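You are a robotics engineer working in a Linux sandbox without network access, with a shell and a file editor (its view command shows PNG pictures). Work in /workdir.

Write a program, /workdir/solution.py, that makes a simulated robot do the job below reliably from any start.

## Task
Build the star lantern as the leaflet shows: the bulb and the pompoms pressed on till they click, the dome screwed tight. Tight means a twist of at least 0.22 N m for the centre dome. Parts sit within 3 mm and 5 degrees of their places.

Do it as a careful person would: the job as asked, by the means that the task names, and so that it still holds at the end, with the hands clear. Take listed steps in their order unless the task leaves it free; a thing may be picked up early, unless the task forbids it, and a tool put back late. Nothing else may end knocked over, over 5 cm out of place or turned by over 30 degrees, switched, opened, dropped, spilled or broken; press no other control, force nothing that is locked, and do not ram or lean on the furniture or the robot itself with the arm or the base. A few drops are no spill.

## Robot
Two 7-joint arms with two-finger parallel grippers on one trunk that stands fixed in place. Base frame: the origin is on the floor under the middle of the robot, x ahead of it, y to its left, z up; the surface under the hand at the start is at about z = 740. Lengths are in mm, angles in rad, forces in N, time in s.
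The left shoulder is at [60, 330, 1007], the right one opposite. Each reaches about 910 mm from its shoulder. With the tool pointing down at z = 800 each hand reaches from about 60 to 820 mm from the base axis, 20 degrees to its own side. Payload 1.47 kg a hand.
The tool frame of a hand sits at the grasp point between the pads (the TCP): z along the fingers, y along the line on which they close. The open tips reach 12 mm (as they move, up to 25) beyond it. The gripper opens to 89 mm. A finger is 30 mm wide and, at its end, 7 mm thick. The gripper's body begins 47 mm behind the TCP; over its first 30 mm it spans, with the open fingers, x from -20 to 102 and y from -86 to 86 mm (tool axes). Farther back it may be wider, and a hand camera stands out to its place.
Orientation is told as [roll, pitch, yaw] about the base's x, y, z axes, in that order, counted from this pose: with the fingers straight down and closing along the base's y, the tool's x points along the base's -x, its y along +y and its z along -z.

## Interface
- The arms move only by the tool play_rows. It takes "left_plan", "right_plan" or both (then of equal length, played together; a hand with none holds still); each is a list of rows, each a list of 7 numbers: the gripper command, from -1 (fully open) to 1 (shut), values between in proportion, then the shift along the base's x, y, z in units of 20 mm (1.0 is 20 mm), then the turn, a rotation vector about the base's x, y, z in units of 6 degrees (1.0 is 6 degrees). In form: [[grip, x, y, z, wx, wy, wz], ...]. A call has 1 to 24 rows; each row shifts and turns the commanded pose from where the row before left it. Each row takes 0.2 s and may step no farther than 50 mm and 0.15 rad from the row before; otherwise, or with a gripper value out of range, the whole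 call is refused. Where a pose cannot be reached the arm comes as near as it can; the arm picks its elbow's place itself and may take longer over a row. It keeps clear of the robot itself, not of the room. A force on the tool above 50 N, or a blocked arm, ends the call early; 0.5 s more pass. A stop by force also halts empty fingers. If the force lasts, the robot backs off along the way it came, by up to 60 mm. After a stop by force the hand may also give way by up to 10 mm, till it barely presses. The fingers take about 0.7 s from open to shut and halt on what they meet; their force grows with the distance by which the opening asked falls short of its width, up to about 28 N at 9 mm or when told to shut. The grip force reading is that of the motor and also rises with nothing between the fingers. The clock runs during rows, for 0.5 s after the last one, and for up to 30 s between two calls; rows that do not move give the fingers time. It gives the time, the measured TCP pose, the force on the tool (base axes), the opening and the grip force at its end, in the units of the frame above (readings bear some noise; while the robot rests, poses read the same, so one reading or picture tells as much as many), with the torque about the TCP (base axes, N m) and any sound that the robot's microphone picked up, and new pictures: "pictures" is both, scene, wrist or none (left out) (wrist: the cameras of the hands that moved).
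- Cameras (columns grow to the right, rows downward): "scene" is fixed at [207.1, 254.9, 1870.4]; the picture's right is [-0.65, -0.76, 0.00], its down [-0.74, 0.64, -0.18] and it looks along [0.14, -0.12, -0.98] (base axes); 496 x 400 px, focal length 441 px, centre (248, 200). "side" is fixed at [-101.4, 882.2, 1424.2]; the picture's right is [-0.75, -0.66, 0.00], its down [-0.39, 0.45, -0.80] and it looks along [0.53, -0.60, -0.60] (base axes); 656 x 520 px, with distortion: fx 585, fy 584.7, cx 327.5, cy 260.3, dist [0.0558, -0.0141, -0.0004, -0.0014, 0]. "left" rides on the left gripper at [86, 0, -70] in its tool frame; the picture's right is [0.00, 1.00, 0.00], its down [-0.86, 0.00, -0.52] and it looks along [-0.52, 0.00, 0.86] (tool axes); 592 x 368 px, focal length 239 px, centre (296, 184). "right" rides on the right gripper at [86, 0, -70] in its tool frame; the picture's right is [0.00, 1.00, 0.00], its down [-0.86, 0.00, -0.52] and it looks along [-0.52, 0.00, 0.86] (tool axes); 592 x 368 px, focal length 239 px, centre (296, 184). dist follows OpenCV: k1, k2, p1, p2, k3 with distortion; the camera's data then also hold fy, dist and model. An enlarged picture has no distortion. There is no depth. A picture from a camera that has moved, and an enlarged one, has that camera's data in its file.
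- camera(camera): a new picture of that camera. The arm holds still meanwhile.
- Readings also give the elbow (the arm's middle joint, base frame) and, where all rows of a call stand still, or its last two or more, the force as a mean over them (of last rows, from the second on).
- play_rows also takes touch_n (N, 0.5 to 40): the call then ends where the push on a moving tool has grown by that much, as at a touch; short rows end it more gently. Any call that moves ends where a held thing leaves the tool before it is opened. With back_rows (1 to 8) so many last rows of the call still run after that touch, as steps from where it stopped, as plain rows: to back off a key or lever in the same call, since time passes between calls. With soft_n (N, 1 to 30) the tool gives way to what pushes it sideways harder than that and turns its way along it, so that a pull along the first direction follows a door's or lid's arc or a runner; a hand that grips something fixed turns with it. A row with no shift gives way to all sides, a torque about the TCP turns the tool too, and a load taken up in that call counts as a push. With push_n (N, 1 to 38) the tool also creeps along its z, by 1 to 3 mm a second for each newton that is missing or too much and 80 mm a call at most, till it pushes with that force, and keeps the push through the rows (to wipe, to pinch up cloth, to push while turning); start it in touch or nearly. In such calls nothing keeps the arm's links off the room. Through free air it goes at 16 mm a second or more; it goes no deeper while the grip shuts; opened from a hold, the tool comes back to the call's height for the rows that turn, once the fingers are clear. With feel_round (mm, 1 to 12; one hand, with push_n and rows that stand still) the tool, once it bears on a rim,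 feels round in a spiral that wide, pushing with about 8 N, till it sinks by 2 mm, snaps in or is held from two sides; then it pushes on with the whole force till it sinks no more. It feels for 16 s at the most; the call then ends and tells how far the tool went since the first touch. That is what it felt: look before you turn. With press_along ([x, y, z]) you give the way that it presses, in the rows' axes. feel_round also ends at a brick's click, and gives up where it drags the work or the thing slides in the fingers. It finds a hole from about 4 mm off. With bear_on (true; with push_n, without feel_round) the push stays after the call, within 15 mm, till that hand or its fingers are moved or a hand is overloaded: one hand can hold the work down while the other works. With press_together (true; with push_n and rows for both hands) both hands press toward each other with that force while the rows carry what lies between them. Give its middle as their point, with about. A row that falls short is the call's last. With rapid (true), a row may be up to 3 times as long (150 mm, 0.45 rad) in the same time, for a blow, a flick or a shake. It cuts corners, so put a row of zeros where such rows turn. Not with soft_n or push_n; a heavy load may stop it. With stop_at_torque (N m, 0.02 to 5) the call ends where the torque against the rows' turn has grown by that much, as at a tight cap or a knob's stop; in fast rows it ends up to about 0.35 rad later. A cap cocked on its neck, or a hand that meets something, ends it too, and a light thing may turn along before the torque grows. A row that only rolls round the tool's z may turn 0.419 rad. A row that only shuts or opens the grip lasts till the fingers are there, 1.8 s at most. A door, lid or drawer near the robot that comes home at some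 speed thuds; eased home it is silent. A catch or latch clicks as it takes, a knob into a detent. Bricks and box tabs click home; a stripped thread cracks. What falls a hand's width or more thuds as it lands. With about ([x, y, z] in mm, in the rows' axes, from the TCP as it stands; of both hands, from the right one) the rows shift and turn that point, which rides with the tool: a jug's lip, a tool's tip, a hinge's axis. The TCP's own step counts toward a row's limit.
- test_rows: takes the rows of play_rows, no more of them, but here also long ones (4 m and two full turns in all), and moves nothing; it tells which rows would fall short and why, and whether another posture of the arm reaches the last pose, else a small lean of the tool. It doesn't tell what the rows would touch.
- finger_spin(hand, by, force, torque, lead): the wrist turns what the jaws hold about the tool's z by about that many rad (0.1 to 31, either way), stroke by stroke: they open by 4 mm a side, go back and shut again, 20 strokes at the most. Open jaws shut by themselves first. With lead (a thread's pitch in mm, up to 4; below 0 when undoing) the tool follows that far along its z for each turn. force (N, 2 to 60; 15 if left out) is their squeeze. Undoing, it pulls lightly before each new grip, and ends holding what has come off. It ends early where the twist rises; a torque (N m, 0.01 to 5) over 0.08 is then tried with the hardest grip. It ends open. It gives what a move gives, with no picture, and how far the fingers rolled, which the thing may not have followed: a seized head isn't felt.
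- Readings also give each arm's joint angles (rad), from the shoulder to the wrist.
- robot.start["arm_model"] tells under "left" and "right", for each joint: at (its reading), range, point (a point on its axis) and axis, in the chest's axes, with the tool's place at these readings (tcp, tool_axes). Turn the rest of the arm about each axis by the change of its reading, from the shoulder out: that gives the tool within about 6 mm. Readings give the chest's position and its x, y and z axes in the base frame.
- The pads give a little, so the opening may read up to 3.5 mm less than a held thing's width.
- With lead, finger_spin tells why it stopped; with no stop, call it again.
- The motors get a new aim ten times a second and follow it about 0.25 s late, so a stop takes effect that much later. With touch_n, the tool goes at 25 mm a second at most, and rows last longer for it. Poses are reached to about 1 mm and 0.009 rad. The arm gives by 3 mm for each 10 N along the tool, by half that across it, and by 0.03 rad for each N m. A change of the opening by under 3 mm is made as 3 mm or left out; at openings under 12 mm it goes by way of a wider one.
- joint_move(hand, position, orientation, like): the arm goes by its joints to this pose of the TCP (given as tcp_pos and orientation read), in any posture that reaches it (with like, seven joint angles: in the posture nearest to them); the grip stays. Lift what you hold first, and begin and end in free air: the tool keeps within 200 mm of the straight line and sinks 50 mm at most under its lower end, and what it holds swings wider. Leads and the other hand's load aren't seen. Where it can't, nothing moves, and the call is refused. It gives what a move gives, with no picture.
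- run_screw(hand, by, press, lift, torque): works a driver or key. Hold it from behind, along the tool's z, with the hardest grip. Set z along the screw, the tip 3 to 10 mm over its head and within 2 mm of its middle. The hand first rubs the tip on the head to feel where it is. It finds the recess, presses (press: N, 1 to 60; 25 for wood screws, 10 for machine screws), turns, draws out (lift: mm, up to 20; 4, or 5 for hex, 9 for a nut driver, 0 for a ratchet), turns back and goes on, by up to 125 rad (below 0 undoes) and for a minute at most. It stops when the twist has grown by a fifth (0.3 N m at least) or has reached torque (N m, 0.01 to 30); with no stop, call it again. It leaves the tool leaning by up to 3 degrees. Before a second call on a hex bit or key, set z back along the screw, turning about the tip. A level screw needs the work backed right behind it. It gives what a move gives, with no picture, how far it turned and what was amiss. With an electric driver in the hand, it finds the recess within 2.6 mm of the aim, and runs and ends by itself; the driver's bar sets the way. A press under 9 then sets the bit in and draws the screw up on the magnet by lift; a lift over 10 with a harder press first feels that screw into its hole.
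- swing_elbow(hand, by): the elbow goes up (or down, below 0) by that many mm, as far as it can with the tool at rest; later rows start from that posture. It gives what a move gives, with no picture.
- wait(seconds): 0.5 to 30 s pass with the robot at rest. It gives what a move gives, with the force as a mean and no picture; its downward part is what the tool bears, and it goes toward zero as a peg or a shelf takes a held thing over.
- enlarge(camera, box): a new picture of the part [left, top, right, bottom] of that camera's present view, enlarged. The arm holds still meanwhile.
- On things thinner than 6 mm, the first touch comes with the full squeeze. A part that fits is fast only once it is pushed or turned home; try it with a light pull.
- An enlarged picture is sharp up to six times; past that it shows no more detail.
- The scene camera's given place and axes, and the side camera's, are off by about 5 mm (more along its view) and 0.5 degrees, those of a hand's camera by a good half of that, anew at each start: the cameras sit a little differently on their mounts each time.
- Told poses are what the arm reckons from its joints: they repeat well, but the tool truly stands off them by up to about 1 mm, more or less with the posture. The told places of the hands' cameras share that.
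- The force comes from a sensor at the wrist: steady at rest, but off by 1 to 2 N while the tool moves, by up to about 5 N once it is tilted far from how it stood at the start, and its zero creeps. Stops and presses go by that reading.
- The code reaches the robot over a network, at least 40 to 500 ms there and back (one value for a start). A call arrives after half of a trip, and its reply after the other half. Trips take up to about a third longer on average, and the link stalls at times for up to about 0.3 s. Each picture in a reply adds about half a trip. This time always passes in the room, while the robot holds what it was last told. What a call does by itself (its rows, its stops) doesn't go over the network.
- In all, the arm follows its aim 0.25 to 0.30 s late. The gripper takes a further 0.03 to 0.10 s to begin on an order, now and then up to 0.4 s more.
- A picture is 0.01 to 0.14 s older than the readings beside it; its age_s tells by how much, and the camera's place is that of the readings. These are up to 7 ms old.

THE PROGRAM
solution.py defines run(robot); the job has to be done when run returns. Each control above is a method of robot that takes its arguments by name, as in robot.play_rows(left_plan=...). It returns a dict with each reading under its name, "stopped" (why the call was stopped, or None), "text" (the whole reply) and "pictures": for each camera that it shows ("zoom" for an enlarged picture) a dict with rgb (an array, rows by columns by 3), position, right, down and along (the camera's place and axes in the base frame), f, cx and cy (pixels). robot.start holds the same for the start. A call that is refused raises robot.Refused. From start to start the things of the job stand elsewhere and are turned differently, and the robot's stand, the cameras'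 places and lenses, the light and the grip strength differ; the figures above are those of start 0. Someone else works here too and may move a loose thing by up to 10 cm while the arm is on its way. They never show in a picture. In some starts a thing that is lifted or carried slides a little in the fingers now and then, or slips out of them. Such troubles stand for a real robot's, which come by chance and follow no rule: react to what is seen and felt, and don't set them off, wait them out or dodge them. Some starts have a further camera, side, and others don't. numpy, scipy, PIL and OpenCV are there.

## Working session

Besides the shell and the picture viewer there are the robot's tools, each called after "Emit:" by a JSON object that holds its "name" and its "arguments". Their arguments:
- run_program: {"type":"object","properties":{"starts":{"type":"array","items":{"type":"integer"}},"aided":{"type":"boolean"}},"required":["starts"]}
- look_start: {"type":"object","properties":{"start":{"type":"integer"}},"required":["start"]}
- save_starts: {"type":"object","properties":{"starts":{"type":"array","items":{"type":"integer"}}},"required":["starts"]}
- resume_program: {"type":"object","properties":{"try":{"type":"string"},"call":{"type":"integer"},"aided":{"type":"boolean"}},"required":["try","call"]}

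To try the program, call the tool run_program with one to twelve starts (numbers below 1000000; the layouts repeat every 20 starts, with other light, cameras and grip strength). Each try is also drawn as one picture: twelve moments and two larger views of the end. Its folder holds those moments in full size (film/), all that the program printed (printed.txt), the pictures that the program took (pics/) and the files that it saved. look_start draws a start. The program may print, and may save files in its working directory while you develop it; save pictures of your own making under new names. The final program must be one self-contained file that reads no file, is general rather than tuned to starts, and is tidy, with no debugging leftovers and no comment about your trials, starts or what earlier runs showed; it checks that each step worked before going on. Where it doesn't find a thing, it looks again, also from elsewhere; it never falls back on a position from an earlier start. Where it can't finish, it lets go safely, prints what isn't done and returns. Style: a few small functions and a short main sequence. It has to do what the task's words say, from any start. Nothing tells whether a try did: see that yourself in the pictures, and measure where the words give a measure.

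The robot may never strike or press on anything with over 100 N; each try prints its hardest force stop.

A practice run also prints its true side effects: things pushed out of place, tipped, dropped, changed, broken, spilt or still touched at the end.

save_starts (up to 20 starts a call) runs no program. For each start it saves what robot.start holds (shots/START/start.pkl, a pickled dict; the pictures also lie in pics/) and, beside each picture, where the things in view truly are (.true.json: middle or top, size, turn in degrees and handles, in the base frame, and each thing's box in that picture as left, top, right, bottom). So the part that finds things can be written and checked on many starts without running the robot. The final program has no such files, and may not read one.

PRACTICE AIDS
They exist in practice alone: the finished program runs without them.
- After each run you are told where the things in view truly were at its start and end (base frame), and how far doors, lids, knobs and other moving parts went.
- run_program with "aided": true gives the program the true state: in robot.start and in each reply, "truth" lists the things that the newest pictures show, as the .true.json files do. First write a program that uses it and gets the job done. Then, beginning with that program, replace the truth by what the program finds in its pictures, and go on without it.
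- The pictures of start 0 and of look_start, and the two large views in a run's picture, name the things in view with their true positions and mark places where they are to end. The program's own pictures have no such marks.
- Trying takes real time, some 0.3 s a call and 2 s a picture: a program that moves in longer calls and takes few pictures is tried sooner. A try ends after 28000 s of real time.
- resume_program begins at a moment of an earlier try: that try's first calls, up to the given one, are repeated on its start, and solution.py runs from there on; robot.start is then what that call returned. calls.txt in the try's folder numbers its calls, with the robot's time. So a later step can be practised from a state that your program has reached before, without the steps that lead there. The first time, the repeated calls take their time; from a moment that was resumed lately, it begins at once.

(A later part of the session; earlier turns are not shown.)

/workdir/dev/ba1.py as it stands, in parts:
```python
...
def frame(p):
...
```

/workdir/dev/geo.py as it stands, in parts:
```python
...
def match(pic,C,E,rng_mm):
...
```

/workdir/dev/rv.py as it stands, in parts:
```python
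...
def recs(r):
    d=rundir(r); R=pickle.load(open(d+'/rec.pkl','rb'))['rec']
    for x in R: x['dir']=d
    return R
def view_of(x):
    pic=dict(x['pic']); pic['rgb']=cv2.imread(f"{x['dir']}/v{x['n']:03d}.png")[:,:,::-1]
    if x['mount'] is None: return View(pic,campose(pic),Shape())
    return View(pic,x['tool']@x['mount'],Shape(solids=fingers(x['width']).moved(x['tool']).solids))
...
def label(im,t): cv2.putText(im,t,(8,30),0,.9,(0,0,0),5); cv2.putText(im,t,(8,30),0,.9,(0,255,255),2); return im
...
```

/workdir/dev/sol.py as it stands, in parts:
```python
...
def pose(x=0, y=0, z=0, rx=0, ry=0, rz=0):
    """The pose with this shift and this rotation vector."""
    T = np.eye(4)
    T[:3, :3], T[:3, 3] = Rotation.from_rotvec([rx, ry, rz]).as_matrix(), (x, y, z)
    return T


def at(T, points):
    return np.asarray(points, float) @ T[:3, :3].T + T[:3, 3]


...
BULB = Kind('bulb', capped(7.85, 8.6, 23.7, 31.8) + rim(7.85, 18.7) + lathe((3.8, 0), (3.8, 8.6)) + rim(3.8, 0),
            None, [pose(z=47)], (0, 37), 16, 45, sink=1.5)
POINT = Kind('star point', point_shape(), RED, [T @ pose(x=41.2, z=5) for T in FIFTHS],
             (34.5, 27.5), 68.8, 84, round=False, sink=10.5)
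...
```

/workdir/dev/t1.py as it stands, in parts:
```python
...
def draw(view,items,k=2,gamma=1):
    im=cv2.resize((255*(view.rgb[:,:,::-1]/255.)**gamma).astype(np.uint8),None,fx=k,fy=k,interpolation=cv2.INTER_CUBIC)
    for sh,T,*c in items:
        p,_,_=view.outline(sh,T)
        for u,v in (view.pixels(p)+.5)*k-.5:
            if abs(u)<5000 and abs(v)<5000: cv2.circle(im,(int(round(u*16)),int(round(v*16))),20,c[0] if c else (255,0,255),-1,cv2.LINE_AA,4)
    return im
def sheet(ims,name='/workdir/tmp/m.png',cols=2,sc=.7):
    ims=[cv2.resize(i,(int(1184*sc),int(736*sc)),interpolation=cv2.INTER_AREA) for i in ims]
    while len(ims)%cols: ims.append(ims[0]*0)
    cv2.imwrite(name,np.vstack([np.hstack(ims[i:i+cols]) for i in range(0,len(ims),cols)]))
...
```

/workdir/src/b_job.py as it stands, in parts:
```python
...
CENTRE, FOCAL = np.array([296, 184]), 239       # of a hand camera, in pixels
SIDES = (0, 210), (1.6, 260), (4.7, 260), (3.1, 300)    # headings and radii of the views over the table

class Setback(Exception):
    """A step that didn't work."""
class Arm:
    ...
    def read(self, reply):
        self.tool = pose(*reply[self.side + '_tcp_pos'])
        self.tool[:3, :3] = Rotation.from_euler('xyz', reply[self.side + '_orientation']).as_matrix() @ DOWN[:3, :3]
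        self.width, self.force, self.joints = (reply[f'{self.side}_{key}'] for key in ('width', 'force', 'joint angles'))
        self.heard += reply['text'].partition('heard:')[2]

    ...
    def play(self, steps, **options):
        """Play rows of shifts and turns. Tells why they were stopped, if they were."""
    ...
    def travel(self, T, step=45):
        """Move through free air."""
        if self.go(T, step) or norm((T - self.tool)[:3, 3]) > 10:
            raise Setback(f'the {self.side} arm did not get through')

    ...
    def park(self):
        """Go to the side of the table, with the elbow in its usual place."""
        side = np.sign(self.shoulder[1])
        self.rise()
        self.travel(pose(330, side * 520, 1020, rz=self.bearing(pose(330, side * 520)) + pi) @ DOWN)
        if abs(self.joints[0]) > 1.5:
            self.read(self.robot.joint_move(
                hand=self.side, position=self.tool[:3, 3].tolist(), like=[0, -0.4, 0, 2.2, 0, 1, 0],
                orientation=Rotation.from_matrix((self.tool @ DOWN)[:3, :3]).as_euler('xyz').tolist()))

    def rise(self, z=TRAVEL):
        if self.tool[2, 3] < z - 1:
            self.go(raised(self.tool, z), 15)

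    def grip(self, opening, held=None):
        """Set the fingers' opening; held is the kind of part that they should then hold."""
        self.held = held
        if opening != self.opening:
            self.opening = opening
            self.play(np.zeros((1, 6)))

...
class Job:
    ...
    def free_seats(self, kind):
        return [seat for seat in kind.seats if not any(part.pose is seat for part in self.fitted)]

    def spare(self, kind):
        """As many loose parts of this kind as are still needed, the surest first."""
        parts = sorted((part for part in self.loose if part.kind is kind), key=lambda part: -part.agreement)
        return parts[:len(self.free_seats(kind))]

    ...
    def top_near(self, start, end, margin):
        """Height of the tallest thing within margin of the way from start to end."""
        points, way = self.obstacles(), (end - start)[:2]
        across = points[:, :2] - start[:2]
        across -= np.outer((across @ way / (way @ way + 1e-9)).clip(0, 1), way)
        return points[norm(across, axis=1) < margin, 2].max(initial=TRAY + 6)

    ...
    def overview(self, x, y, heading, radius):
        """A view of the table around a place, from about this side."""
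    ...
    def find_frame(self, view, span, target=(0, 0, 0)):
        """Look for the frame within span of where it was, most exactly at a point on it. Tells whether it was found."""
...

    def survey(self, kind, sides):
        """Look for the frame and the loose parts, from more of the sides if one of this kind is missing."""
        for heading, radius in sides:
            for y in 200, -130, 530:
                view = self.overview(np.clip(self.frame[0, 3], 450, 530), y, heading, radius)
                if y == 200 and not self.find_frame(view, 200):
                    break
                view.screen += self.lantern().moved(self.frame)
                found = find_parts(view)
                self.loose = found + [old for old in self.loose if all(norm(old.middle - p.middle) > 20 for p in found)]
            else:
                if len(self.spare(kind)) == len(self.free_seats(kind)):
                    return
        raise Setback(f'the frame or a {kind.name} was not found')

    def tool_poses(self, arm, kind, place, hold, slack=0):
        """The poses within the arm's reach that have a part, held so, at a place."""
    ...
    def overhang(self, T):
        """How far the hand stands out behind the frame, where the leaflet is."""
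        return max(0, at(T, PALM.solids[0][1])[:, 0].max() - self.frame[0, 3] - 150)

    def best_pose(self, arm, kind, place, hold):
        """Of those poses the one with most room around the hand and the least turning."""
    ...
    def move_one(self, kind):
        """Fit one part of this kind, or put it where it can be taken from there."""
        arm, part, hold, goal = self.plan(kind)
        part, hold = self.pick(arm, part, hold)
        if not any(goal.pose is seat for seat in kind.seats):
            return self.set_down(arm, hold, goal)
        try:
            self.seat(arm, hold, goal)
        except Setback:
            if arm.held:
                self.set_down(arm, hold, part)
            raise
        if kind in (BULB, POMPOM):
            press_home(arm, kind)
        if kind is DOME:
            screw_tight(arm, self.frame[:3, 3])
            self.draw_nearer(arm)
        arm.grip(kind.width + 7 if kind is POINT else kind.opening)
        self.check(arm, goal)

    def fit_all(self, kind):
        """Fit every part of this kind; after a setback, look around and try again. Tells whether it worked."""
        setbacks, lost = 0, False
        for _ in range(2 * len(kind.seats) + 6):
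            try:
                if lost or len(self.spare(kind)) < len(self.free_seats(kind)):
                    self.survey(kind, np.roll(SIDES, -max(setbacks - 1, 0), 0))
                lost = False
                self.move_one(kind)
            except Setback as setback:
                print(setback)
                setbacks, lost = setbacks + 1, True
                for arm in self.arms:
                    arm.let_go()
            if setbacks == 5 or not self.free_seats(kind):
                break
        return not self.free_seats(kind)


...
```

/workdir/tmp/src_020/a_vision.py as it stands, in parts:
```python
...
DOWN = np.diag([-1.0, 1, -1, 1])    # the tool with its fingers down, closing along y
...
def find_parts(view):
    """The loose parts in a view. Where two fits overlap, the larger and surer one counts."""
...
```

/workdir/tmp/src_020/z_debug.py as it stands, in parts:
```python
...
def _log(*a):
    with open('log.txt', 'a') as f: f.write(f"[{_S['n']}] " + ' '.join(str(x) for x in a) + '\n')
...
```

```bash
cd /workdir && cp -r src tmp/src_021 && python3 - <<'E'
p='src/b_job.py'; s=open(p).read()
def rep(a,b):
    global s
    assert s.count(a)==1,a
    s=s.replace(a,b)
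rep('''        for heading, radius in sides:
            for y in 200, -130, 530:
                view = self.overview(np.clip(self.frame[0, 3], 450, 530), y, heading, radius)
                if y == 200 and not self.find_frame(view, 200):
                    break
''','''        framed = False
        for heading, radius in sides:
            for y in 200, -130, 530:
                view = self.overview(np.clip(self.frame[0, 3], 450, 530), y, heading, radius)
                framed = framed or self.find_frame(view, 200)
                if not framed:
                    break
''')
rep('''            else:
                if len(self.spare(kind)) == len(self.free_seats(kind)):
                    return
        raise Setback(f'the frame or a {kind.name} was not found')
''','''            if framed and len(self.spare(kind)) == len(self.free_seats(kind)):
                break
        if not (framed and self.spare(kind)):
            raise Setback(f'no {kind.name if framed else "frame"} was found')
''')
rep('if lost or len(self.spare(kind)) < len(self.free_seats(kind)):','if lost or not self.spare(kind):')
rep('"""Fit one part of this kind, or put it where it can be taken from there."""','"""Fit one part of this kind, or move it to a spot from which that can be done."""')
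open(p,'w').write(s)
E
cat > src/z_drop.py <<'E'


# ================= development only: let parts fall during the carry
import random as _rd
_carry = Job.carry; _dropped = set(); _n = [0]
def _carry2(job, arm, hold, place):
    kind = arm.held; _n[0] += 1
    if _sys._getframe(1).f_code.co_name == 'seat' and kind is not BULB and len(job.free_seats(kind)) in (1, 3) and (kind.name, len(job.free_seats(kind))) not in _dropped:
        _dropped.add((kind.name, len(job.free_seats(kind))))
        rd = _rd.Random(str(arm.tool[:3, 3]))
        T = job.best_pose(arm, kind, place, hold)
        start, end = at(arm.tool @ hold, kind.middle), at(place, kind.middle)
        high = (T - place)[2, 3] + 10 + job.top_near(start, end, max(kind.radius, 40) + 20)
        h = arm.tool[2, 3]; arm.rise(min(high, h + rd.uniform(35, 70)))
        f = rd.choice([0, 0, 0.15, 0.3])
        if f: arm.rise(high); arm.travel(pose(*(f * (end - start))[:2]) @ arm.tool)
        _log('DROP', kind.name, 'from', round(arm.tool[2, 3] - h), 'f', f, arm.tool[:3, 3]); print('DROP', kind.name, round(arm.tool[2, 3] - h), f)
        arm.opening = kind.width + 6; arm.held = None; arm.play(np.zeros((1, 6))); arm.grip(0, kind)
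    return _carry(job, arm, hold, place)
Job.carry = _carry2
_fa = Job.fit_all
def _fa2(job, kind): print(kind.name, _fa(job, kind)); return True
Job.fit_all = _fa2
E
./build.sh z_debug.py z_drop.py
```

```text
900 ../dev/sol.py
```

Emit:
{"name": "run_program", "arguments": {"starts": [20,25,26,29], "aided": true}}

```text
start 20: the program ran to its end; ended at 1744 s after 652 calls; force stops 0; side effects: none; picture: runs/022_start20/film.png
truly, at the start (base frame, mm): lantern frame middle [500.0, 225.0, 768.0], turned -89.0 degrees; star point middle [359.0, 618.0, 757.0], turned -9.0 degrees; ring arc middle [362.0, -42.0, 752.0], turned -5.0 degrees; star point middle [357.0, 531.0, 757.0], turned -5.0 degrees; ring arc middle [418.0, -46.0, 752.0], turned -5.0 degrees; star point middle [356.0, 444.0, 757.0], turned -1.0 degrees; ring arc middle [474.0, -50.0, 752.0], turned -5.0 degrees; star point middle [459.0, 620.0, 757.0], turned 3.0 degrees; ring arc middle [529.0, -55.0, 752.0], turned -5.0 degrees; star point middle [457.0, 533.0, 757.0], turned 7.0 degrees; ring arc middle [585.0, -59.0, 752.0], turned -5.0 degrees; halo disc middle [558.0, 584.0, 751.0], turned -91.0 degrees; pompom middle [349.0, -169.0, 756.0], turned -95.0 degrees; pompom middle [407.0, -174.0, 756.0], turned -95.0 degrees; pompom middle [465.0, -178.0, 756.0], turned -95.0 degrees; pompom middle [522.0, -183.0, 756.0], turned -95.0 degrees
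truly, at the end (base frame, mm): lantern frame middle [504.0, 218.0, 768.0], turned -91.0 degrees; star point middle [573.0, 217.0, 758.0], turned -1.0 degrees; ring arc middle [459.0, 108.0, 753.0], turned -109.0 degrees; star point middle [436.0, 264.0, 758.0], turned 143.0 degrees; ring arc middle [380.0, 221.0, 753.0], turned 179.0 degrees; star point middle [519.0, 147.0, 758.0], turned -73.0 degrees; ring arc middle [590.0, 148.0, 753.0], turned -37.0 degrees; star point middle [521.0, 290.0, 758.0], turned 71.0 degrees; ring arc middle [593.0, 286.0, 753.0], turned 35.0 degrees; star point middle [484.0, 372.0, 749.0], turned -3.0 degrees; ring arc middle [463.0, 330.0, 753.0], turned 107.0 degrees; halo disc middle [497.0, 219.0, 778.0], turned -90.0 degrees; pompom middle [394.0, 147.0, 773.0], turned -57.0 degrees; pompom middle [622.0, 216.0, 773.0], turned -51.0 degrees; pompom middle [397.0, 294.0, 773.0], turned -57.0 degrees; pompom middle [538.0, 337.0, 773.0], turned -8.0 degrees
bulb True
DROP star point 61 0.3
the star point is not in the fingers
the left hand met something on its way down
the star point is not where it was
no star point was found
the left hand met something on its way down
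star point False
DROP halo disc 85 0.15
the halo disc is not in the fingers
halo disc True
DROP dome 63 0
the dome is not in the fingers
dome True
DROP ring arc 42 0.15
the ring arc is not in the fingers
DROP ring arc 42 0.15
the ring arc is not in the fingers
ring arc True
DROP pompom 42 0.3
the pompom is not in the fingers
DROP pompom 35 0.3
the pompom is not in the fingers
pompom True
Not fitted: 1 x star point

start 25: the program ran to its end; ended at 1475 s after 601 calls; force stops 0; side effects: none; picture: runs/022_start25/film.png
truly, at the start (base frame, mm): lantern frame middle [523.0, 168.0, 768.0], turned -89.0 degrees; star point middle [410.0, 575.0, 757.0], turned -11.0 degrees; ring arc middle [404.0, -95.0, 752.0], turned -1.0 degrees; star point middle [405.0, 488.0, 757.0], turned -7.0 degrees; ring arc middle [460.0, -96.0, 752.0], turned -1.0 degrees; star point middle [400.0, 401.0, 757.0], turned -3.0 degrees; ring arc middle [516.0, -97.0, 752.0], turned -1.0 degrees; star point middle [510.0, 572.0, 757.0], turned 1.0 degrees; ring arc middle [572.0, -98.0, 752.0], turned -1.0 degrees; star point middle [505.0, 486.0, 757.0], turned 5.0 degrees; ring arc middle [628.0, -99.0, 752.0], turned -1.0 degrees; halo disc middle [607.0, 533.0, 751.0], turned -93.0 degrees; pompom middle [399.0, -223.0, 756.0], turned -91.0 degrees; pompom middle [457.0, -224.0, 756.0], turned -91.0 degrees; pompom middle [515.0, -225.0, 756.0], turned -91.0 degrees; pompom middle [573.0, -226.0, 756.0], turned -91.0 degrees
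truly, at the end (base frame, mm): lantern frame middle [527.0, 164.0, 768.0], turned -92.0 degrees; star point middle [594.0, 162.0, 758.0], turned -2.0 degrees; ring arc middle [404.0, -95.0, 752.0], turned -1.0 degrees; star point middle [540.0, 93.0, 758.0], turned -74.0 degrees; ring arc middle [460.0, -96.0, 752.0], turned -1.0 degrees; star point middle [433.0, 410.0, 752.0], turned -6.0 degrees; ring arc middle [616.0, 230.0, 753.0], turned 34.0 degrees; star point middle [545.0, 236.0, 758.0], turned 70.0 degrees; ring arc middle [487.0, 277.0, 753.0], turned 106.0 degrees; star point middle [460.0, 211.0, 758.0], turned 142.0 degrees; ring arc middle [580.0, -45.0, 756.0], turned -12.0 degrees; halo disc middle [520.0, 165.0, 778.0], turned -126.0 degrees; pompom middle [644.0, 161.0, 773.0], turned -160.0 degrees; pompom middle [562.0, 282.0, 773.0], turned -52.0 degrees; pompom middle [421.0, 241.0, 773.0], turned -83.0 degrees; pompom middle [416.0, 95.0, 773.0], turned -80.0 degrees
bulb True
DROP star point 36 0
the star point is not in the fingers
DROP star point 83 0.15
the star point is not in the fingers
no star point was found
the star point is not where it was
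the star point is not where it was
star point False
DROP halo disc 51 0
the halo disc is not in the fingers
halo disc True
DROP dome 85 0.15
the dome is not in the fingers
dome True
DROP ring arc 42 0.3
the ring arc is not in the fingers
the ring arc is not where it was
the ring arc is not where it was
the ring arc is not where it was
the ring arc is not where it was
ring arc False
DROP pompom 36 0
the pompom is not in the fingers
DROP pompom 52 0
the pompom is not in the fingers
pompom True
Not fitted: 1 x star point, 3 x ring arc

start 26: the program ran to its end; ended at 1776 s after 677 calls; force stops 0; side effects: none; picture: runs/022_start26/film.png
truly, at the start (base frame, mm): lantern frame middle [472.0, 195.0, 768.0], turned -89.0 degrees; star point middle [380.0, 604.0, 757.0], turned -10.0 degrees; ring arc middle [335.0, -100.0, 752.0], turned 4.0 degrees; star point middle [377.0, 517.0, 757.0], turned -6.0 degrees; ring arc middle [391.0, -97.0, 752.0], turned 4.0 degrees; star point middle [373.0, 430.0, 757.0], turned -2.0 degrees; ring arc middle [447.0, -93.0, 752.0], turned 4.0 degrees; star point middle [480.0, 603.0, 757.0], turned 2.0 degrees; ring arc middle [503.0, -89.0, 752.0], turned 4.0 degrees; star point middle [477.0, 516.0, 757.0], turned 6.0 degrees; ring arc middle [558.0, -85.0, 752.0], turned 4.0 degrees; halo disc middle [578.0, 565.0, 751.0], turned -92.0 degrees; pompom middle [341.0, -228.0, 756.0], turned -86.0 degrees; pompom middle [398.0, -224.0, 756.0], turned -86.0 degrees; pompom middle [456.0, -221.0, 756.0], turned -86.0 degrees; pompom middle [514.0, -217.0, 756.0], turned -86.0 degrees
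truly, at the end (base frame, mm): lantern frame middle [474.0, 195.0, 768.0], turned -92.0 degrees; star point middle [541.0, 194.0, 758.0], turned -2.0 degrees; ring arc middle [427.0, 85.0, 753.0], turned -110.0 degrees; star point middle [487.0, 124.0, 758.0], turned -73.0 degrees; ring arc middle [350.0, 198.0, 753.0], turned 179.0 degrees; star point middle [405.0, 153.0, 758.0], turned -146.0 degrees; ring arc middle [559.0, 124.0, 753.0], turned -37.0 degrees; star point middle [491.0, 266.0, 758.0], turned 70.0 degrees; ring arc middle [562.0, 262.0, 753.0], turned 34.0 degrees; star point middle [407.0, 241.0, 758.0], turned 143.0 degrees; ring arc middle [433.0, 307.0, 753.0], turned 107.0 degrees; halo disc middle [532.0, 465.0, 776.0], turned -100.0 degrees; pompom middle [591.0, 192.0, 773.0], turned -164.0 degrees; pompom middle [363.0, 125.0, 773.0], turned -52.0 degrees; pompom middle [508.0, 313.0, 773.0], turned -74.0 degrees; pompom middle [367.0, 272.0, 773.0], turned -80.0 degrees
bulb True
DROP star point 61 0
the star point is not in the fingers
DROP star point 36 0
the star point is not in the fingers
star point True
DROP halo disc 84 0.3
the halo disc is not in the fingers
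no halo disc was found
no halo disc was found
no halo disc was found
no halo disc was found
halo disc False
the dome is not where it was
the dome is not where it was
the dome is not where it was
the dome is not where it was
the dome is not where it was
dome False
DROP ring arc 39 0
the ring arc is not in the fingers
DROP ring arc 39 0
the ring arc is not in the fingers
ring arc True
DROP pompom 36 0.3
the pompom is not in the fingers
DROP pompom 46 0
the pompom is not in the fingers
pompom True
Not fitted: 1 x halo disc, 1 x dome

start 29: the program ran to its end; ended at 1359 s after 564 calls; force stops 0; side effects: none; picture: runs/022_start29/film.png
truly, at the start (base frame, mm): lantern frame middle [465.0, 235.0, 768.0], turned -89.0 degrees; star point middle [340.0, 661.0, 757.0], turned -9.0 degrees; ring arc middle [305.0, -57.0, 752.0], turned 5.0 degrees; star point middle [338.0, 574.0, 757.0], turned -5.0 degrees; ring arc middle [361.0, -52.0, 752.0], turned 5.0 degrees; star point middle [337.0, 487.0, 757.0], turned -1.0 degrees; ring arc middle [417.0, -47.0, 752.0], turned 5.0 degrees; star point middle [440.0, 663.0, 757.0], turned 3.0 degrees; ring arc middle [473.0, -42.0, 752.0], turned 5.0 degrees; star point middle [438.0, 576.0, 757.0], turned 7.0 degrees; ring arc middle [528.0, -37.0, 752.0], turned 5.0 degrees; halo disc middle [539.0, 627.0, 751.0], turned -91.0 degrees; pompom middle [314.0, -185.0, 756.0], turned -85.0 degrees; pompom middle [372.0, -179.0, 756.0], turned -85.0 degrees; pompom middle [429.0, -174.0, 756.0], turned -85.0 degrees; pompom middle [487.0, -169.0, 756.0], turned -85.0 degrees
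truly, at the end (base frame, mm): lantern frame middle [469.0, 232.0, 768.0], turned -94.0 degrees; star point middle [537.0, 228.0, 758.0], turned -4.0 degrees; ring arc middle [345.0, 240.0, 753.0], turned 177.0 degrees; star point middle [481.0, 159.0, 758.0], turned -76.0 degrees; ring arc middle [552.0, 158.0, 753.0], turned -40.0 degrees; star point middle [398.0, 192.0, 758.0], turned -148.0 degrees; ring arc middle [444.0, -20.0, 760.0], turned -89.0 degrees; star point middle [490.0, 303.0, 758.0], turned 68.0 degrees; ring arc middle [561.0, 295.0, 753.0], turned 32.0 degrees; star point middle [404.0, 281.0, 758.0], turned 140.0 degrees; ring arc middle [433.0, 346.0, 753.0], turned 104.0 degrees; halo disc middle [462.0, 233.0, 778.0], turned -95.0 degrees; pompom middle [356.0, 166.0, 773.0], turned -41.0 degrees; pompom middle [493.0, 112.0, 773.0], turned -116.0 degrees; pompom middle [587.0, 225.0, 773.0], turned -44.0 degrees; pompom middle [366.0, 313.0, 773.0], turned -64.0 degrees
bulb True
DROP star point 61 0.15
the star point is not in the fingers
DROP star point 83 0.3
the star point is not in the fingers
star point True
DROP halo disc 63 0
the halo disc is not in the fingers
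halo disc True
DROP dome 37 0
the dome is not in the fingers
dome True
DROP ring arc 43 0.15
the ring arc is not in the fingers
the ring arc is not where it was
the ring arc is not where it was
the ring arc is not where it was
the ring arc is not where it was
ring arc False
DROP pompom 36 0.15
the pompom is not in the fingers
DROP pompom 36 0
the pompom is not in the fingers
pompom True
Not fitted: 1 x ring arc
```

```bash
cd /workdir; for s in 20 25 26 29; do echo == $s; grep -n "DROP\|SETBACK\|fit pick" runs/022_start$s/log.txt | grep -B2 -A0 "not where\|met some" | cut -c1-170 | head -14; done; cat dev/rv.py
```

```text
== 20
159:[126]   fit pick star point [323.15 535.08 744.    -5.08] q 0.80 TRUE [1.07 0.27 0.57]
183:[142]   fit pick star point [322.01 445.84 744.    -1.07] q 0.80 TRUE [1.2  0.32 0.58]
241:[186] SETBACK the left hand met something on its way down
260:[200]   fit pick star point [474.81 360.72 744.    17.26] q 0.32 TRUE [-6.12  5.06  9.54]
261:[200] SETBACK the star point is not where it was
305:[238] SETBACK no star point was found
352:[276] SETBACK the left hand met something on its way down
== 25
221:[175] SETBACK no star point was found
269:[215]   fit pick star point [391.23 431.3  744.   -18.23] q 0.30 TRUE [  9.56 -10.17   5.61]
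270:[215] SETBACK the star point is not where it was
309:[249]   fit pick star point [392.62 430.23 744.   -17.89] q 0.27 TRUE [ 8.85 -8.64  5.55]
310:[249] SETBACK the star point is not where it was
--
479:[395] SETBACK the ring arc is not in the fingers
502:[416]   fit pick ring arc [573.12 -42.93 744.   -12.8 ] q 0.43 TRUE [ 0.51  0.81 -3.7 ]
503:[416] SETBACK the ring arc is not where it was
524:[431]   fit pick ring arc [573.15 -43.23 744.   -11.98] q 0.45 TRUE [ 0.32  0.92 -3.7 ]
525:[431] SETBACK the ring arc is not where it was
544:[445]   fit pick ring arc [572.87 -43.22 744.   -12.01] q 0.45 TRUE [ 0.26  0.65 -3.7 ]
545:[445] SETBACK the ring arc is not where it was
564:[459]   fit pick ring arc [573.36 -44.01 744.   -12.89] q 0.45 TRUE [-0.54  1.3  -3.7 ]
== 26
403:[318] SETBACK no halo disc was found
408:[321]   fit pick dome [539.62 461.07 744.    -0.  ] q 0.29 TRUE None
409:[321] SETBACK the dome is not where it was
450:[356]   fit pick dome [534.48 465.3  744.    -0.  ] q 0.34 TRUE None
451:[356] SETBACK the dome is not where it was
480:[378]   fit pick dome [532.02 466.81 744.    -0.  ] q 0.36 TRUE None
481:[378] SETBACK the dome is not where it was
500:[392]   fit pick dome [530.18 469.58 744.    -0.  ] q 0.35 TRUE None
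501:[392] SETBACK the dome is not where it was
520:[406]   fit pick dome [573.35 439.87 744.    -0.  ] q 0.41 TRUE None
521:[406] SETBACK the dome is not where it was
== 29
434:[344]   fit pick ring arc [291.07 -29.58 744.    20.09] q 0.48 TRUE [30.38  5.3   0.25]
457:[359]   fit pick ring arc [281.51 -76.47 744.    11.72] q 0.10 TRUE [ 41.71 158.68  -8.33]
458:[359] SETBACK the ring arc is not where it was
497:[389]   fit pick ring arc [425.79 -21.93 744.    -8.44] q 0.31 TRUE [ 1.38 10.65 -7.72]
498:[389] SETBACK the ring arc is not where it was
527:[411]   fit pick ring arc [427.54 -37.36 744.    -9.86] q 0.30 TRUE [18.71  8.66 -7.66]
528:[411] SETBACK the ring arc is not where it was
547:[425]   fit pick ring arc [426.35 -37.8  744.    -9.39] q 0.29 TRUE [17.96 11.83 -7.55]
548:[425] SETBACK the ring arc is not where it was
from t1 import *
KN={k.name:k for k in STEPS}
def rundir(r): return glob.glob(f'/workdir/runs/{r}*')[0] if '_start' not in r else f'/workdir/runs/{r}'
def recs(r):
    d=rundir(r); R=pickle.load(open(d+'/rec.pkl','rb'))['rec']
    for x in R: x['dir']=d
    return R
def view_of(x):
    pic=dict(x['pic']); pic['rgb']=cv2.imread(f"{x['dir']}/v{x['n']:03d}.png")[:,:,::-1]
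    if x['mount'] is None: return View(pic,campose(pic),Shape())
    return View(pic,x['tool']@x['mount'],Shape(solids=fingers(x['width']).moved(x['tool']).solids))
def lantern(x): return sum((KN[n].shape.moved(T) for n,T in x['fitted']),FRAME)
def label(im,t): cv2.putText(im,t,(8,30),0,.9,(0,0,0),5); cv2.putText(im,t,(8,30),0,.9,(0,255,255),2); return im
def show(x,gamma=.7):
    v=view_of(x); items=[]
    for by,name,T,q in x['fits']:
        if name=='fingers': continue
        if name=='frame': items.append((lantern(x),T,(255,255,0)))
        elif by=='find_parts': items.append((KN[name].shape,T,(255,0,255) if q>.6 else (0,0,255)))
        else: items.append((KN[name].shape,T))
    return label(draw(v,items,gamma=gamma),f"{x['n']} "+' '.join(f'{n[:2]}{q:.2f}' for b,n,T,q in x['fits']))
if __name__=='__main__':
    R={x['n']:x for x in recs(sys.argv[1])}; ns=[int(a) for a in sys.argv[2:]]
    sheet([show(R[n]) for n in ns],cols=2 if len(ns)<7 else 3,sc=.7 if len(ns)<7 else .52)
```

```bash
cd /workdir && python3 - <<'E'
import cv2,numpy as np
L=[('20',200),('25',215),('25',416),('26',321),('29',344),('29',389)]
ims=[]
for s,n in L:
    im=cv2.imread(f'runs/022_start{s}/v{n:03d}.png'); im=cv2.resize(im,(560,350),interpolation=cv2.INTER_AREA)
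    im=np.uint8(255*(im/255)**.7); cv2.putText(im,f'{s}/{n}',(5,22),0,.7,(0,255,255),2); ims.append(im)
cv2.imwrite('tmp/m.png',np.vstack([np.hstack(ims[i:i+2]) for i in (0,2,4)]))
E
sed -n 236,242p runs/022_start20/log.txt | cut -c1-250; sed -n 428,459p runs/022_start29/log.txt | cut -c1-210
```

```text
[184]   picture overview
[184] SURVEY ha0.78@557,582 do0.82@555,456 st0.50@504,366 ri0.82@531,-53 ri0.80@586,-57 ri0.76@475,-49 ri0.72@419,-44 ri0.72@363,-40 po0.95@350,-167 po0.93@465,-177 po0.92@523,-182 po0.91@408,-172 po0.86@581,-186 st0.53@691,216 bu0.60@448,443
[184] PLAN star point left [691.1  215.62 753.57] -> seat [-61.12 -44.41  18.57] t 485.9
[185]    go l  at [690.8 217.  870.6] wr 173 err [-0.26  1.52  0.6  -0.24  0.19 -0.27] F [0.2, 0.7, -0.6] Tz 0.01 w 84.0 q [-0.4  0.8  0.8  1.3 -0.6  1.2  0.2] 
[186]    go l {'touch_n': 5} at [690.9 215.8 853.3] wr 173 err [-0.16  0.32 64.23 -0.37 -0.43 -0.38] F [0.4, 0.8, -0.6] Tz 0.0 w 84.0 q [-0.4  0.9  0.8  1.4 -0.6  1.2  0.2] stopped in row 6 (left hand): the force on the tool changed by as much as was
[186] SETBACK the left hand met something on its way down
[188]    go l  at [690.8 215.3 869.6] wr 174 err [ 0.4   0.3  -0.4  -0.11  0.03 -0.  ] F [0.2, 0.4, -0.3] Tz 0.0 w 88.8 q [-0.3  0.8  0.8  1.3 -0.6  1.2  0.2] 
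[341]   fit track_frame frame [461.14 233.54  -4.01] q 0.68
[341]   fit check ring arc [ 0.6  -0.31  0.14  0.4   0.7   0.14] q 0.77
[341] PLAN ring arc left [299.17 -22.18 752.3 ] -> seat [-116.5    0.    13.3] t 807.4
[342]    go l  at [306.9 -19.8 869.9] wr 167 err [ 0.48 -0.52 -0.1  -0.04  0.11  0.11] F [-0.1, -0.3, 0.5] Tz 0.02 w 40.0 q [ 0.3  0.   0.7  2.3  0.   0.8 -0.2] 
[343]    go l {'touch_n': 5} at [307.5 -19.7 793.1] wr 167 err [ 1.08 -0.42  0.63  0.06  0.15  0.11] F [0.1, -0.5, 0.7] Tz 0.03 w 40.0 q [ 0.3  0.2  0.6  2.4 -0.2  0.6 -0.1] 
[344]   picture pick
[344]   fit pick ring arc [291.07 -29.58 744.    20.09] q 0.48 TRUE [30.38  5.3   0.25]
[345]    go l  at [306.  -24.4 790.7] wr 165 err [ 0.09 -0.24  0.23  0.11  0.04  0.04] F [0.0, -0.3, 0.7] Tz 0.03 w 40.0 q [ 0.3  0.2  0.6  2.4 -0.2  0.6 -0.1] 
[346]    go l {'touch_n': 5} at [305.5 -24.3 771.8] wr 165 err [-0.41 -0.14 -0.3   0.07  0.15  0.04] F [-0.2, -0.4, 1.1] Tz 0.03 w 40.0 q [ 0.4  0.3  0.6  2.4 -0.3  0.5 -0. ] 
[348]    go l  at [305.9 -23.3 814.1] wr 165 err [ 0.3   0.9  -0.2   0.05  0.02 -0.  ] F [-0.1, -0.5, 0.5] Tz 0.01 w 17.9 q [ 0.3  0.2  0.6  2.4 -0.2  0.6 -0.1] 
[349]    go l  at [337.8 242.6 814.3] wr 284 err [0.7  0.45 0.   0.53 0.25 0.22] F [0.3, -0.3, 0.7] Tz 0.04 w 17.9 q [-0.1 -0.3  0.5  2.8  0.2  0.6  1.6] 
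[350]   picture see_hold
[350]   fit see_hold ring arc [32.41  4.07  0.04 -0.   -0.   15.3 ] q 0.77 TRUE [-0.25  0.72 -0.33]
[350]   fit see_hold ring arc [32.37  4.07  0.28 -0.07 -0.8  15.59] q 0.80 TRUE [-0.1   0.74 -0.54]
[351]   picture track_frame
[351]   fit track_frame frame [461.66 231.95  -3.94] q 0.65
[351]   fit track_frame frame [462.21 231.21  -4.03] q 0.72
[352]    go l  at [340.9 206.4 812.5] wr 305 err [ 0.38 -1.15  0.2  -0.58  0.   -0.17] F [-0.2, -0.6, 0.6] Tz 0.02 w 17.9 q [-0.1 -0.3  0.6  2.8  0.3  0.6  2. ] 
[353]    go l {'touch_n': 4} at [340.6 206.7 772.9] wr 305 err [ 0.08 -0.85  4.76  0.22  0.05  0.35] F [0.0, -0.5, 0.7] Tz 0.03 w 17.9 q [-0.2 -0.1  0.6  2.8  0.2  0.4  2.1] stopped in row 23 (left hand): the f
[353]   lowered to -0.2
[355]    go l  at [340.5 206.6 870.4] wr 305 err [ 0.   -0.1   0.4   0.02 -0.11 -0.  ] F [-0.2, -0.6, 0.7] Tz 0.01 w 40.0 q [-0.1 -0.5  0.5  2.7  0.3  0.8  2. ] 
[356]   picture track_frame
[356]   fit track_frame frame [462.93 231.22  -3.54] q 0.65
[356]   fit track_frame frame [462.76 231.18  -3.58] q 0.69
[356]   fit check ring arc [ 0.59  0.29  0.06  0.63  0.93 -0.22] q 0.78
[356] PLAN ring arc left [305.93 -56.45 752.3 ] -> seat [ -36.  -110.8   13.3] t 838.5
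[357]    go l  at [314.1 -55.7 869.7] wr 332 err [ 0.4   0.05 -0.3   0.42 -0.19  0.18] F [0.4, -0.4, 0.9] Tz 0.01 w 40.0 q [ 0.   0.2  1.   2.2 -0.2  0.8  2.8] 
[358]    go l {'touch_n': 5} at [312.9 -55.3 792.8] wr 332 err [-0.8   0.45  0.33 -0.02  0.23 -0.33] F [0.0, -0.5, 0.9] Tz 0.02 w 40.0 q [ 0.2  0.4  0.8  2.3 -0.5  0.7  3. ] 
[359]   picture pick
[359]   fit pick ring arc [281.51 -76.47 744.    11.72] q 0.10 TRUE [ 41.71 158.68  -8.33]
[359] SETBACK the ring arc is not where it was
[361]    go l  at [313.2 -55.2 869.3] wr 331 err [ 0.1   0.   -0.7  -0.15 -0.24  0.  ] F [0.2, -0.4, 0.6] Tz 0.03 w 48.0 q [ 0.1  0.2  1.   2.2 -0.2  0.8  2.8] 
```

View /workdir/tmp/m.png

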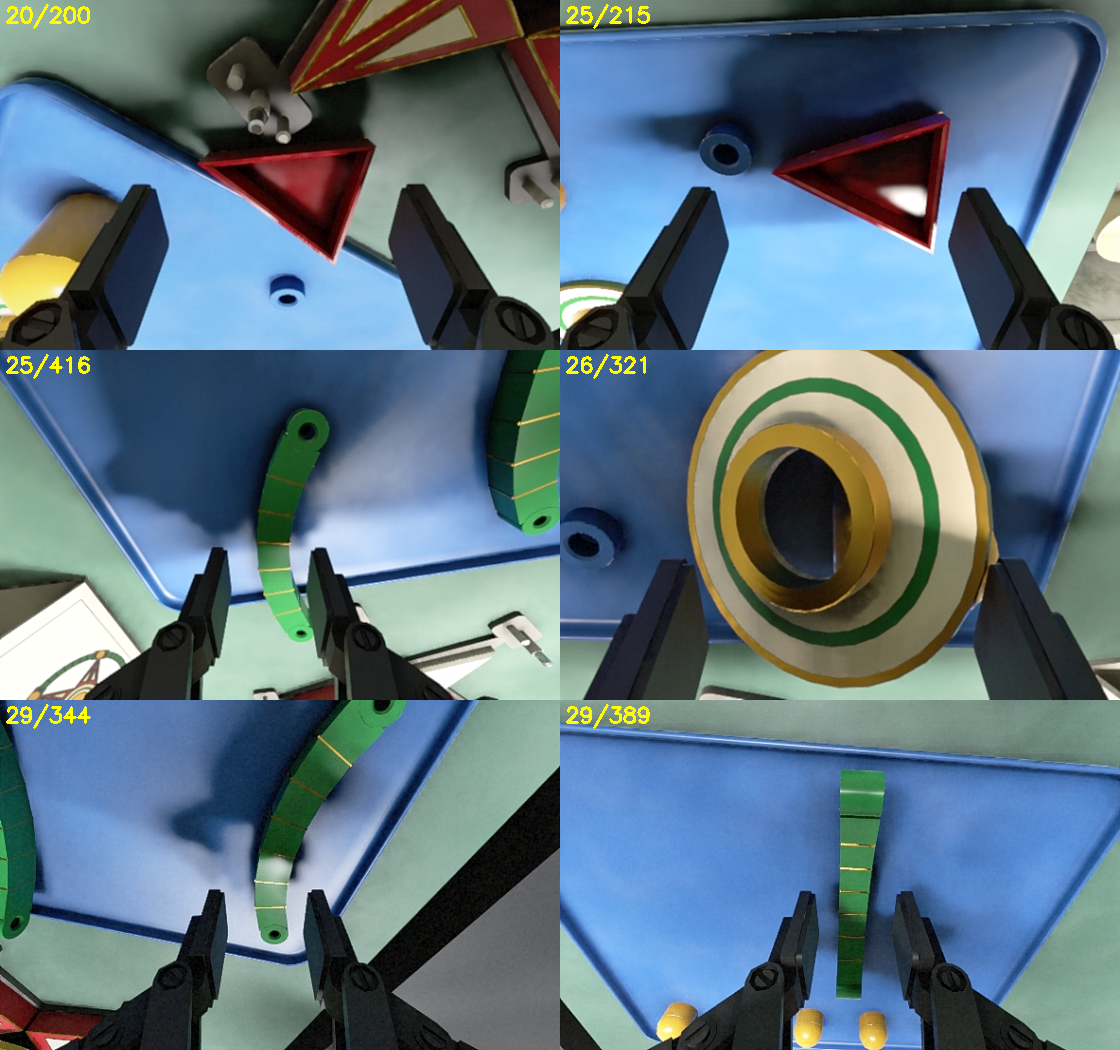

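```bash
cd /workdir/dev && python3 - <<'E'
from rv import *
R=recs('022_start20'); ims=[]
for x in R:
    for by,name,T,q in x['fits']:
        if by=='find_parts' and name=='star point' and q>0.45 and norm(at(T,POINT.middle)[:2]-(691,216))<25:
            print(x['n'],q,at(T,POINT.middle))
            if not ims or ims[-1][0]!=x['n']: ims.append((x['n'],x,T))
out=[label(draw(view_of(x),[(POINT.shape,T)],gamma=.7),str(n)) for n,x,T in ims[:2]]
sheet(out,cols=1,sc=.8)
E
cd ..; grep -h SURVEY runs/02[012]*/log.txt | python3 -c "
import sys,re
for l in sys.stdin:
    for k,q,x,y in re.findall(r'(\w\w)([\d.]+)@(-?\d+),(-?\d+)',l):
        if 60<int(y)<330 and int(x)>600: print(k,q,x,y)
" | sort | uniq -c
```

```text
112 0.4604856761087083 [703.14 218.56 757.57]
181 0.5526370600391941 [689.27 210.31 757.57]
181 0.5344972948353733 [691.1  215.62 753.57]
207 0.5162767364454006 [707.94 232.2  757.57]
271 0.5311978144978325 [691.17 206.55 757.57]
271 0.5209162412790307 [692.79 211.75 753.57]
      1 st 0.52 693 212
      1 st 0.53 691 216
```

View /workdir/tmp/m.png

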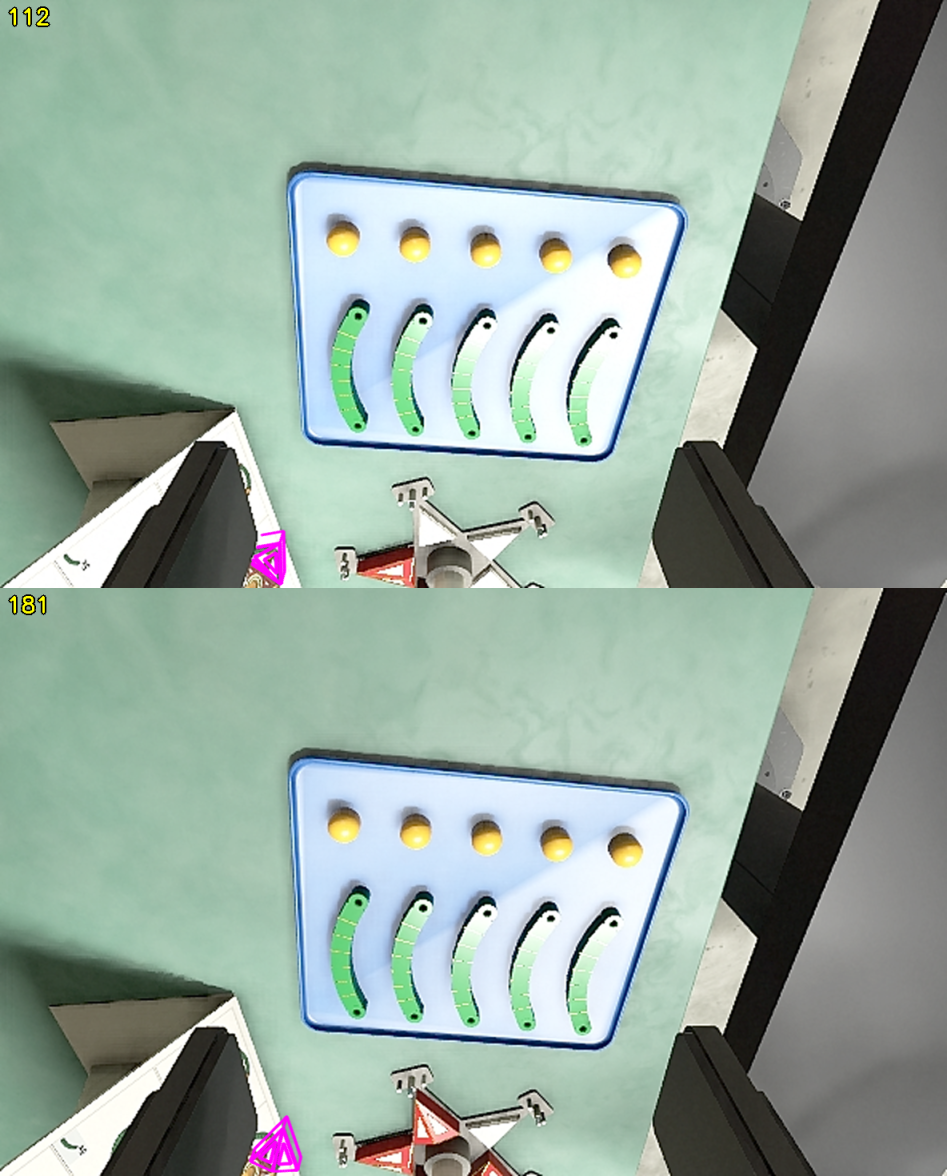

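```bash
cd /workdir && python3 - <<'E'
p='src/b_job.py'; s=open(p).read()
def rep(a,b):
    global s
    assert s.count(a)==1,a
    s=s.replace(a,b)
rep('''SIDES = (0, 210)''','''LEAFLET = 150                                   # the leaflet stands at least this far behind the frame's hub
SIDES = (0, 210)''')
rep('''                found = find_parts(view)
''','''                found = [part for part in find_parts(view) if not self.on_leaflet(part)]
''')
rep('''    def survey(self, kind, sides):''','''    def on_leaflet(self, part):
        """Whether what looks like a part is just a picture of one."""
        behind, aside, _ = part.middle - self.frame[:3, 3]
        return behind > LEAFLET and abs(aside) < 170

    def survey(self, kind, sides):''')
rep('self.frame[0, 3] - 150)','self.frame[0, 3] - LEAFLET)')
rep('''            self.read(self.robot.joint_move(
                hand=self.side, position=self.tool[:3, 3].tolist(), like=[0, -0.4, 0, 2.2, 0, 1, 0],
                orientation=Rotation.from_matrix((self.tool @ DOWN)[:3, :3]).as_euler('xyz').tolist()))
''','''            with suppress(self.robot.Refused):
                self.read(self.robot.joint_move(
                    hand=self.side, position=self.tool[:3, 3].tolist(), like=[0, -0.4, 0, 2.2, 0, 1, 0],
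                    orientation=Rotation.from_matrix((self.tool @ DOWN)[:3, :3]).as_euler('xyz').tolist()))
''')
open(p,'w').write(s)
E
./build.sh; awk 'length>120{print FILENAME": "FNR": "length}' src/a_vision.py src/b_job.py
python3 - <<'E'
import glob,re,numpy as np,collections
D=collections.defaultdict(list)
for f in glob.glob('/workdir/runs/02[012]*/log.txt'):
    last={}
    for l in open(f):
        m=re.match(r'\[(\d+)\]\s+fit (\w+) ([a-z ]+?) \[.*? q ([\d.]+)',l)
        if m: last[(m.group(1),m.group(2),m.group(3))]=float(m.group(4))
    for (n,by,name),q in last.items(): D[by,name].append(q)
for k,v in sorted(D.items()):
    v=np.sort(v); print(k,len(v),v[:12],'med',np.median(v))
E
```

```text
907 ../dev/sol.py
src/a_vision.py: 401: 121
src/b_job.py: 24: 121
src/b_job.py: 115: 121
src/b_job.py: 262: 124
src/b_job.py: 265: 122
('calibrate', 'fingers') 56 [0.93 0.93 0.94 0.94 0.94 0.95 0.95 0.96 0.96 0.96 0.96 0.96] med 0.98
('check', 'bulb') 28 [0.6  0.68 0.71 0.74 0.75 0.76 0.76 0.77 0.77 0.77 0.77 0.77] med 0.78
('check', 'dome') 27 [0.61 0.64 0.65 0.69 0.7  0.71 0.71 0.71 0.72 0.72 0.72 0.72] med 0.72
('check', 'halo disc') 27 [0.79 0.8  0.8  0.81 0.83 0.83 0.84 0.84 0.85 0.85 0.86 0.86] med 0.86
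('check', 'pompom') 140 [0.59 0.63 0.65 0.66 0.66 0.66 0.67 0.67 0.67 0.68 0.68 0.68] med 0.8
('check', 'ring arc') 136 [0.68 0.68 0.68 0.68 0.69 0.69 0.69 0.69 0.7  0.7  0.7  0.71] med 0.76
('check', 'star point') 138 [0.62 0.64 0.65 0.65 0.65 0.65 0.66 0.66 0.66 0.66 0.66 0.68] med 0.76
('pick', 'bulb') 28 [0.75 0.76 0.76 0.77 0.78 0.78 0.79 0.8  0.8  0.8  0.8  0.81] med 0.82
('pick', 'dome') 35 [0.29 0.34 0.35 0.36 0.41 0.67 0.67 0.68 0.68 0.72 0.72 0.74] med 0.79
('pick', 'halo disc') 32 [0.13 0.62 0.69 0.79 0.81 0.81 0.81 0.82 0.82 0.83 0.83 0.83] med 0.845
('pick', 'pompom') 162 [0.11 0.14 0.28 0.76 0.77 0.78 0.78 0.78 0.79 0.8  0.8  0.8 ] med 0.88
('pick', 'ring arc') 151 [0.1  0.29 0.3  0.31 0.43 0.45 0.45 0.45 0.48 0.52 0.59 0.59] med 0.74
('pick', 'star point') 150 [0.14 0.19 0.27 0.3  0.32 0.57 0.69 0.7  0.7  0.71 0.71 0.72] med 0.8
('see_hold', 'bulb') 28 [0.76 0.77 0.8  0.81 0.81 0.82 0.82 0.82 0.82 0.82 0.83 0.83] med 0.84
('see_hold', 'dome') 27 [0.69 0.69 0.69 0.7  0.72 0.72 0.72 0.73 0.73 0.73 0.73 0.74] med 0.75
('see_hold', 'halo disc') 27 [0.81 0.83 0.84 0.84 0.85 0.85 0.85 0.86 0.86 0.86 0.87 0.87] med 0.87
('see_hold', 'pompom') 151 [0.75 0.79 0.8  0.82 0.82 0.83 0.83 0.83 0.83 0.84 0.84 0.84] med 0.89
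('see_hold', 'ring arc') 139 [0.68 0.68 0.69 0.69 0.69 0.7  0.7  0.71 0.72 0.72 0.72 0.72] med 0.78
('see_hold', 'star point') 138 [0.73 0.74 0.74 0.74 0.75 0.75 0.75 0.75 0.76 0.76 0.76 0.76] med 0.81
('survey', 'frame') 84 [0.58 0.59 0.6  0.61 0.62 0.62 0.62 0.62 0.62 0.63 0.63 0.63] med 0.7
('track_frame', 'frame') 1005 [0.37 0.37 0.4  0.4  0.45 0.48 0.48 0.48 0.49 0.49 0.49 0.5 ] med 0.69
```

```bash
cd /workdir && grep -H "fit pick" runs/02[012]*/log.txt | python3 -c "
import sys,re
last={}
for l in sys.stdin:
    m=re.match(r'runs/(\w+)/log.txt:\[(\d+)\]\s+fit pick ([a-z ]+?) \[.* q ([\d.]+) TRUE (.*)',l); last[m.group(1),m.group(2)]=(m.group(3),float(m.group(4)),m.group(5))
for k,v in sorted(last.items(),key=lambda kv:kv[1][1]):
    if .46<v[1]<.66: print(k,v)
"
```

```text
('022_start29', '344') ('ring arc', 0.48, '[30.38  5.3   0.25]')
('022_start20', '449') ('ring arc', 0.52, '[ 2.48  1.03 -3.72]')
('022_start29', '150') ('star point', 0.57, '[-0.44 -0.27 -2.43]')
('021_start23', '182') ('ring arc', 0.59, '[0.03 0.5  0.3 ]')
('021_start23', '198') ('ring arc', 0.59, '[ 2.   -0.33  0.29]')
('020_start11', '127') ('halo disc', 0.62, '[1.07 0.03 0.1 ]')
('021_start23', '215') ('ring arc', 0.63, '[-0.1  -0.61  0.3 ]')
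('021_start23', '230') ('ring arc', 0.63, '[-0.37 -0.72  0.3 ]')
('020_start17', '209') ('ring arc', 0.64, '[ 0.21 -0.26  0.3 ]')
('021_start41', '251') ('ring arc', 0.64, '[0.71 0.26 0.3 ]')
('021_start41', '198') ('ring arc', 0.65, '[ 0.22 -0.25  0.3 ]')
```

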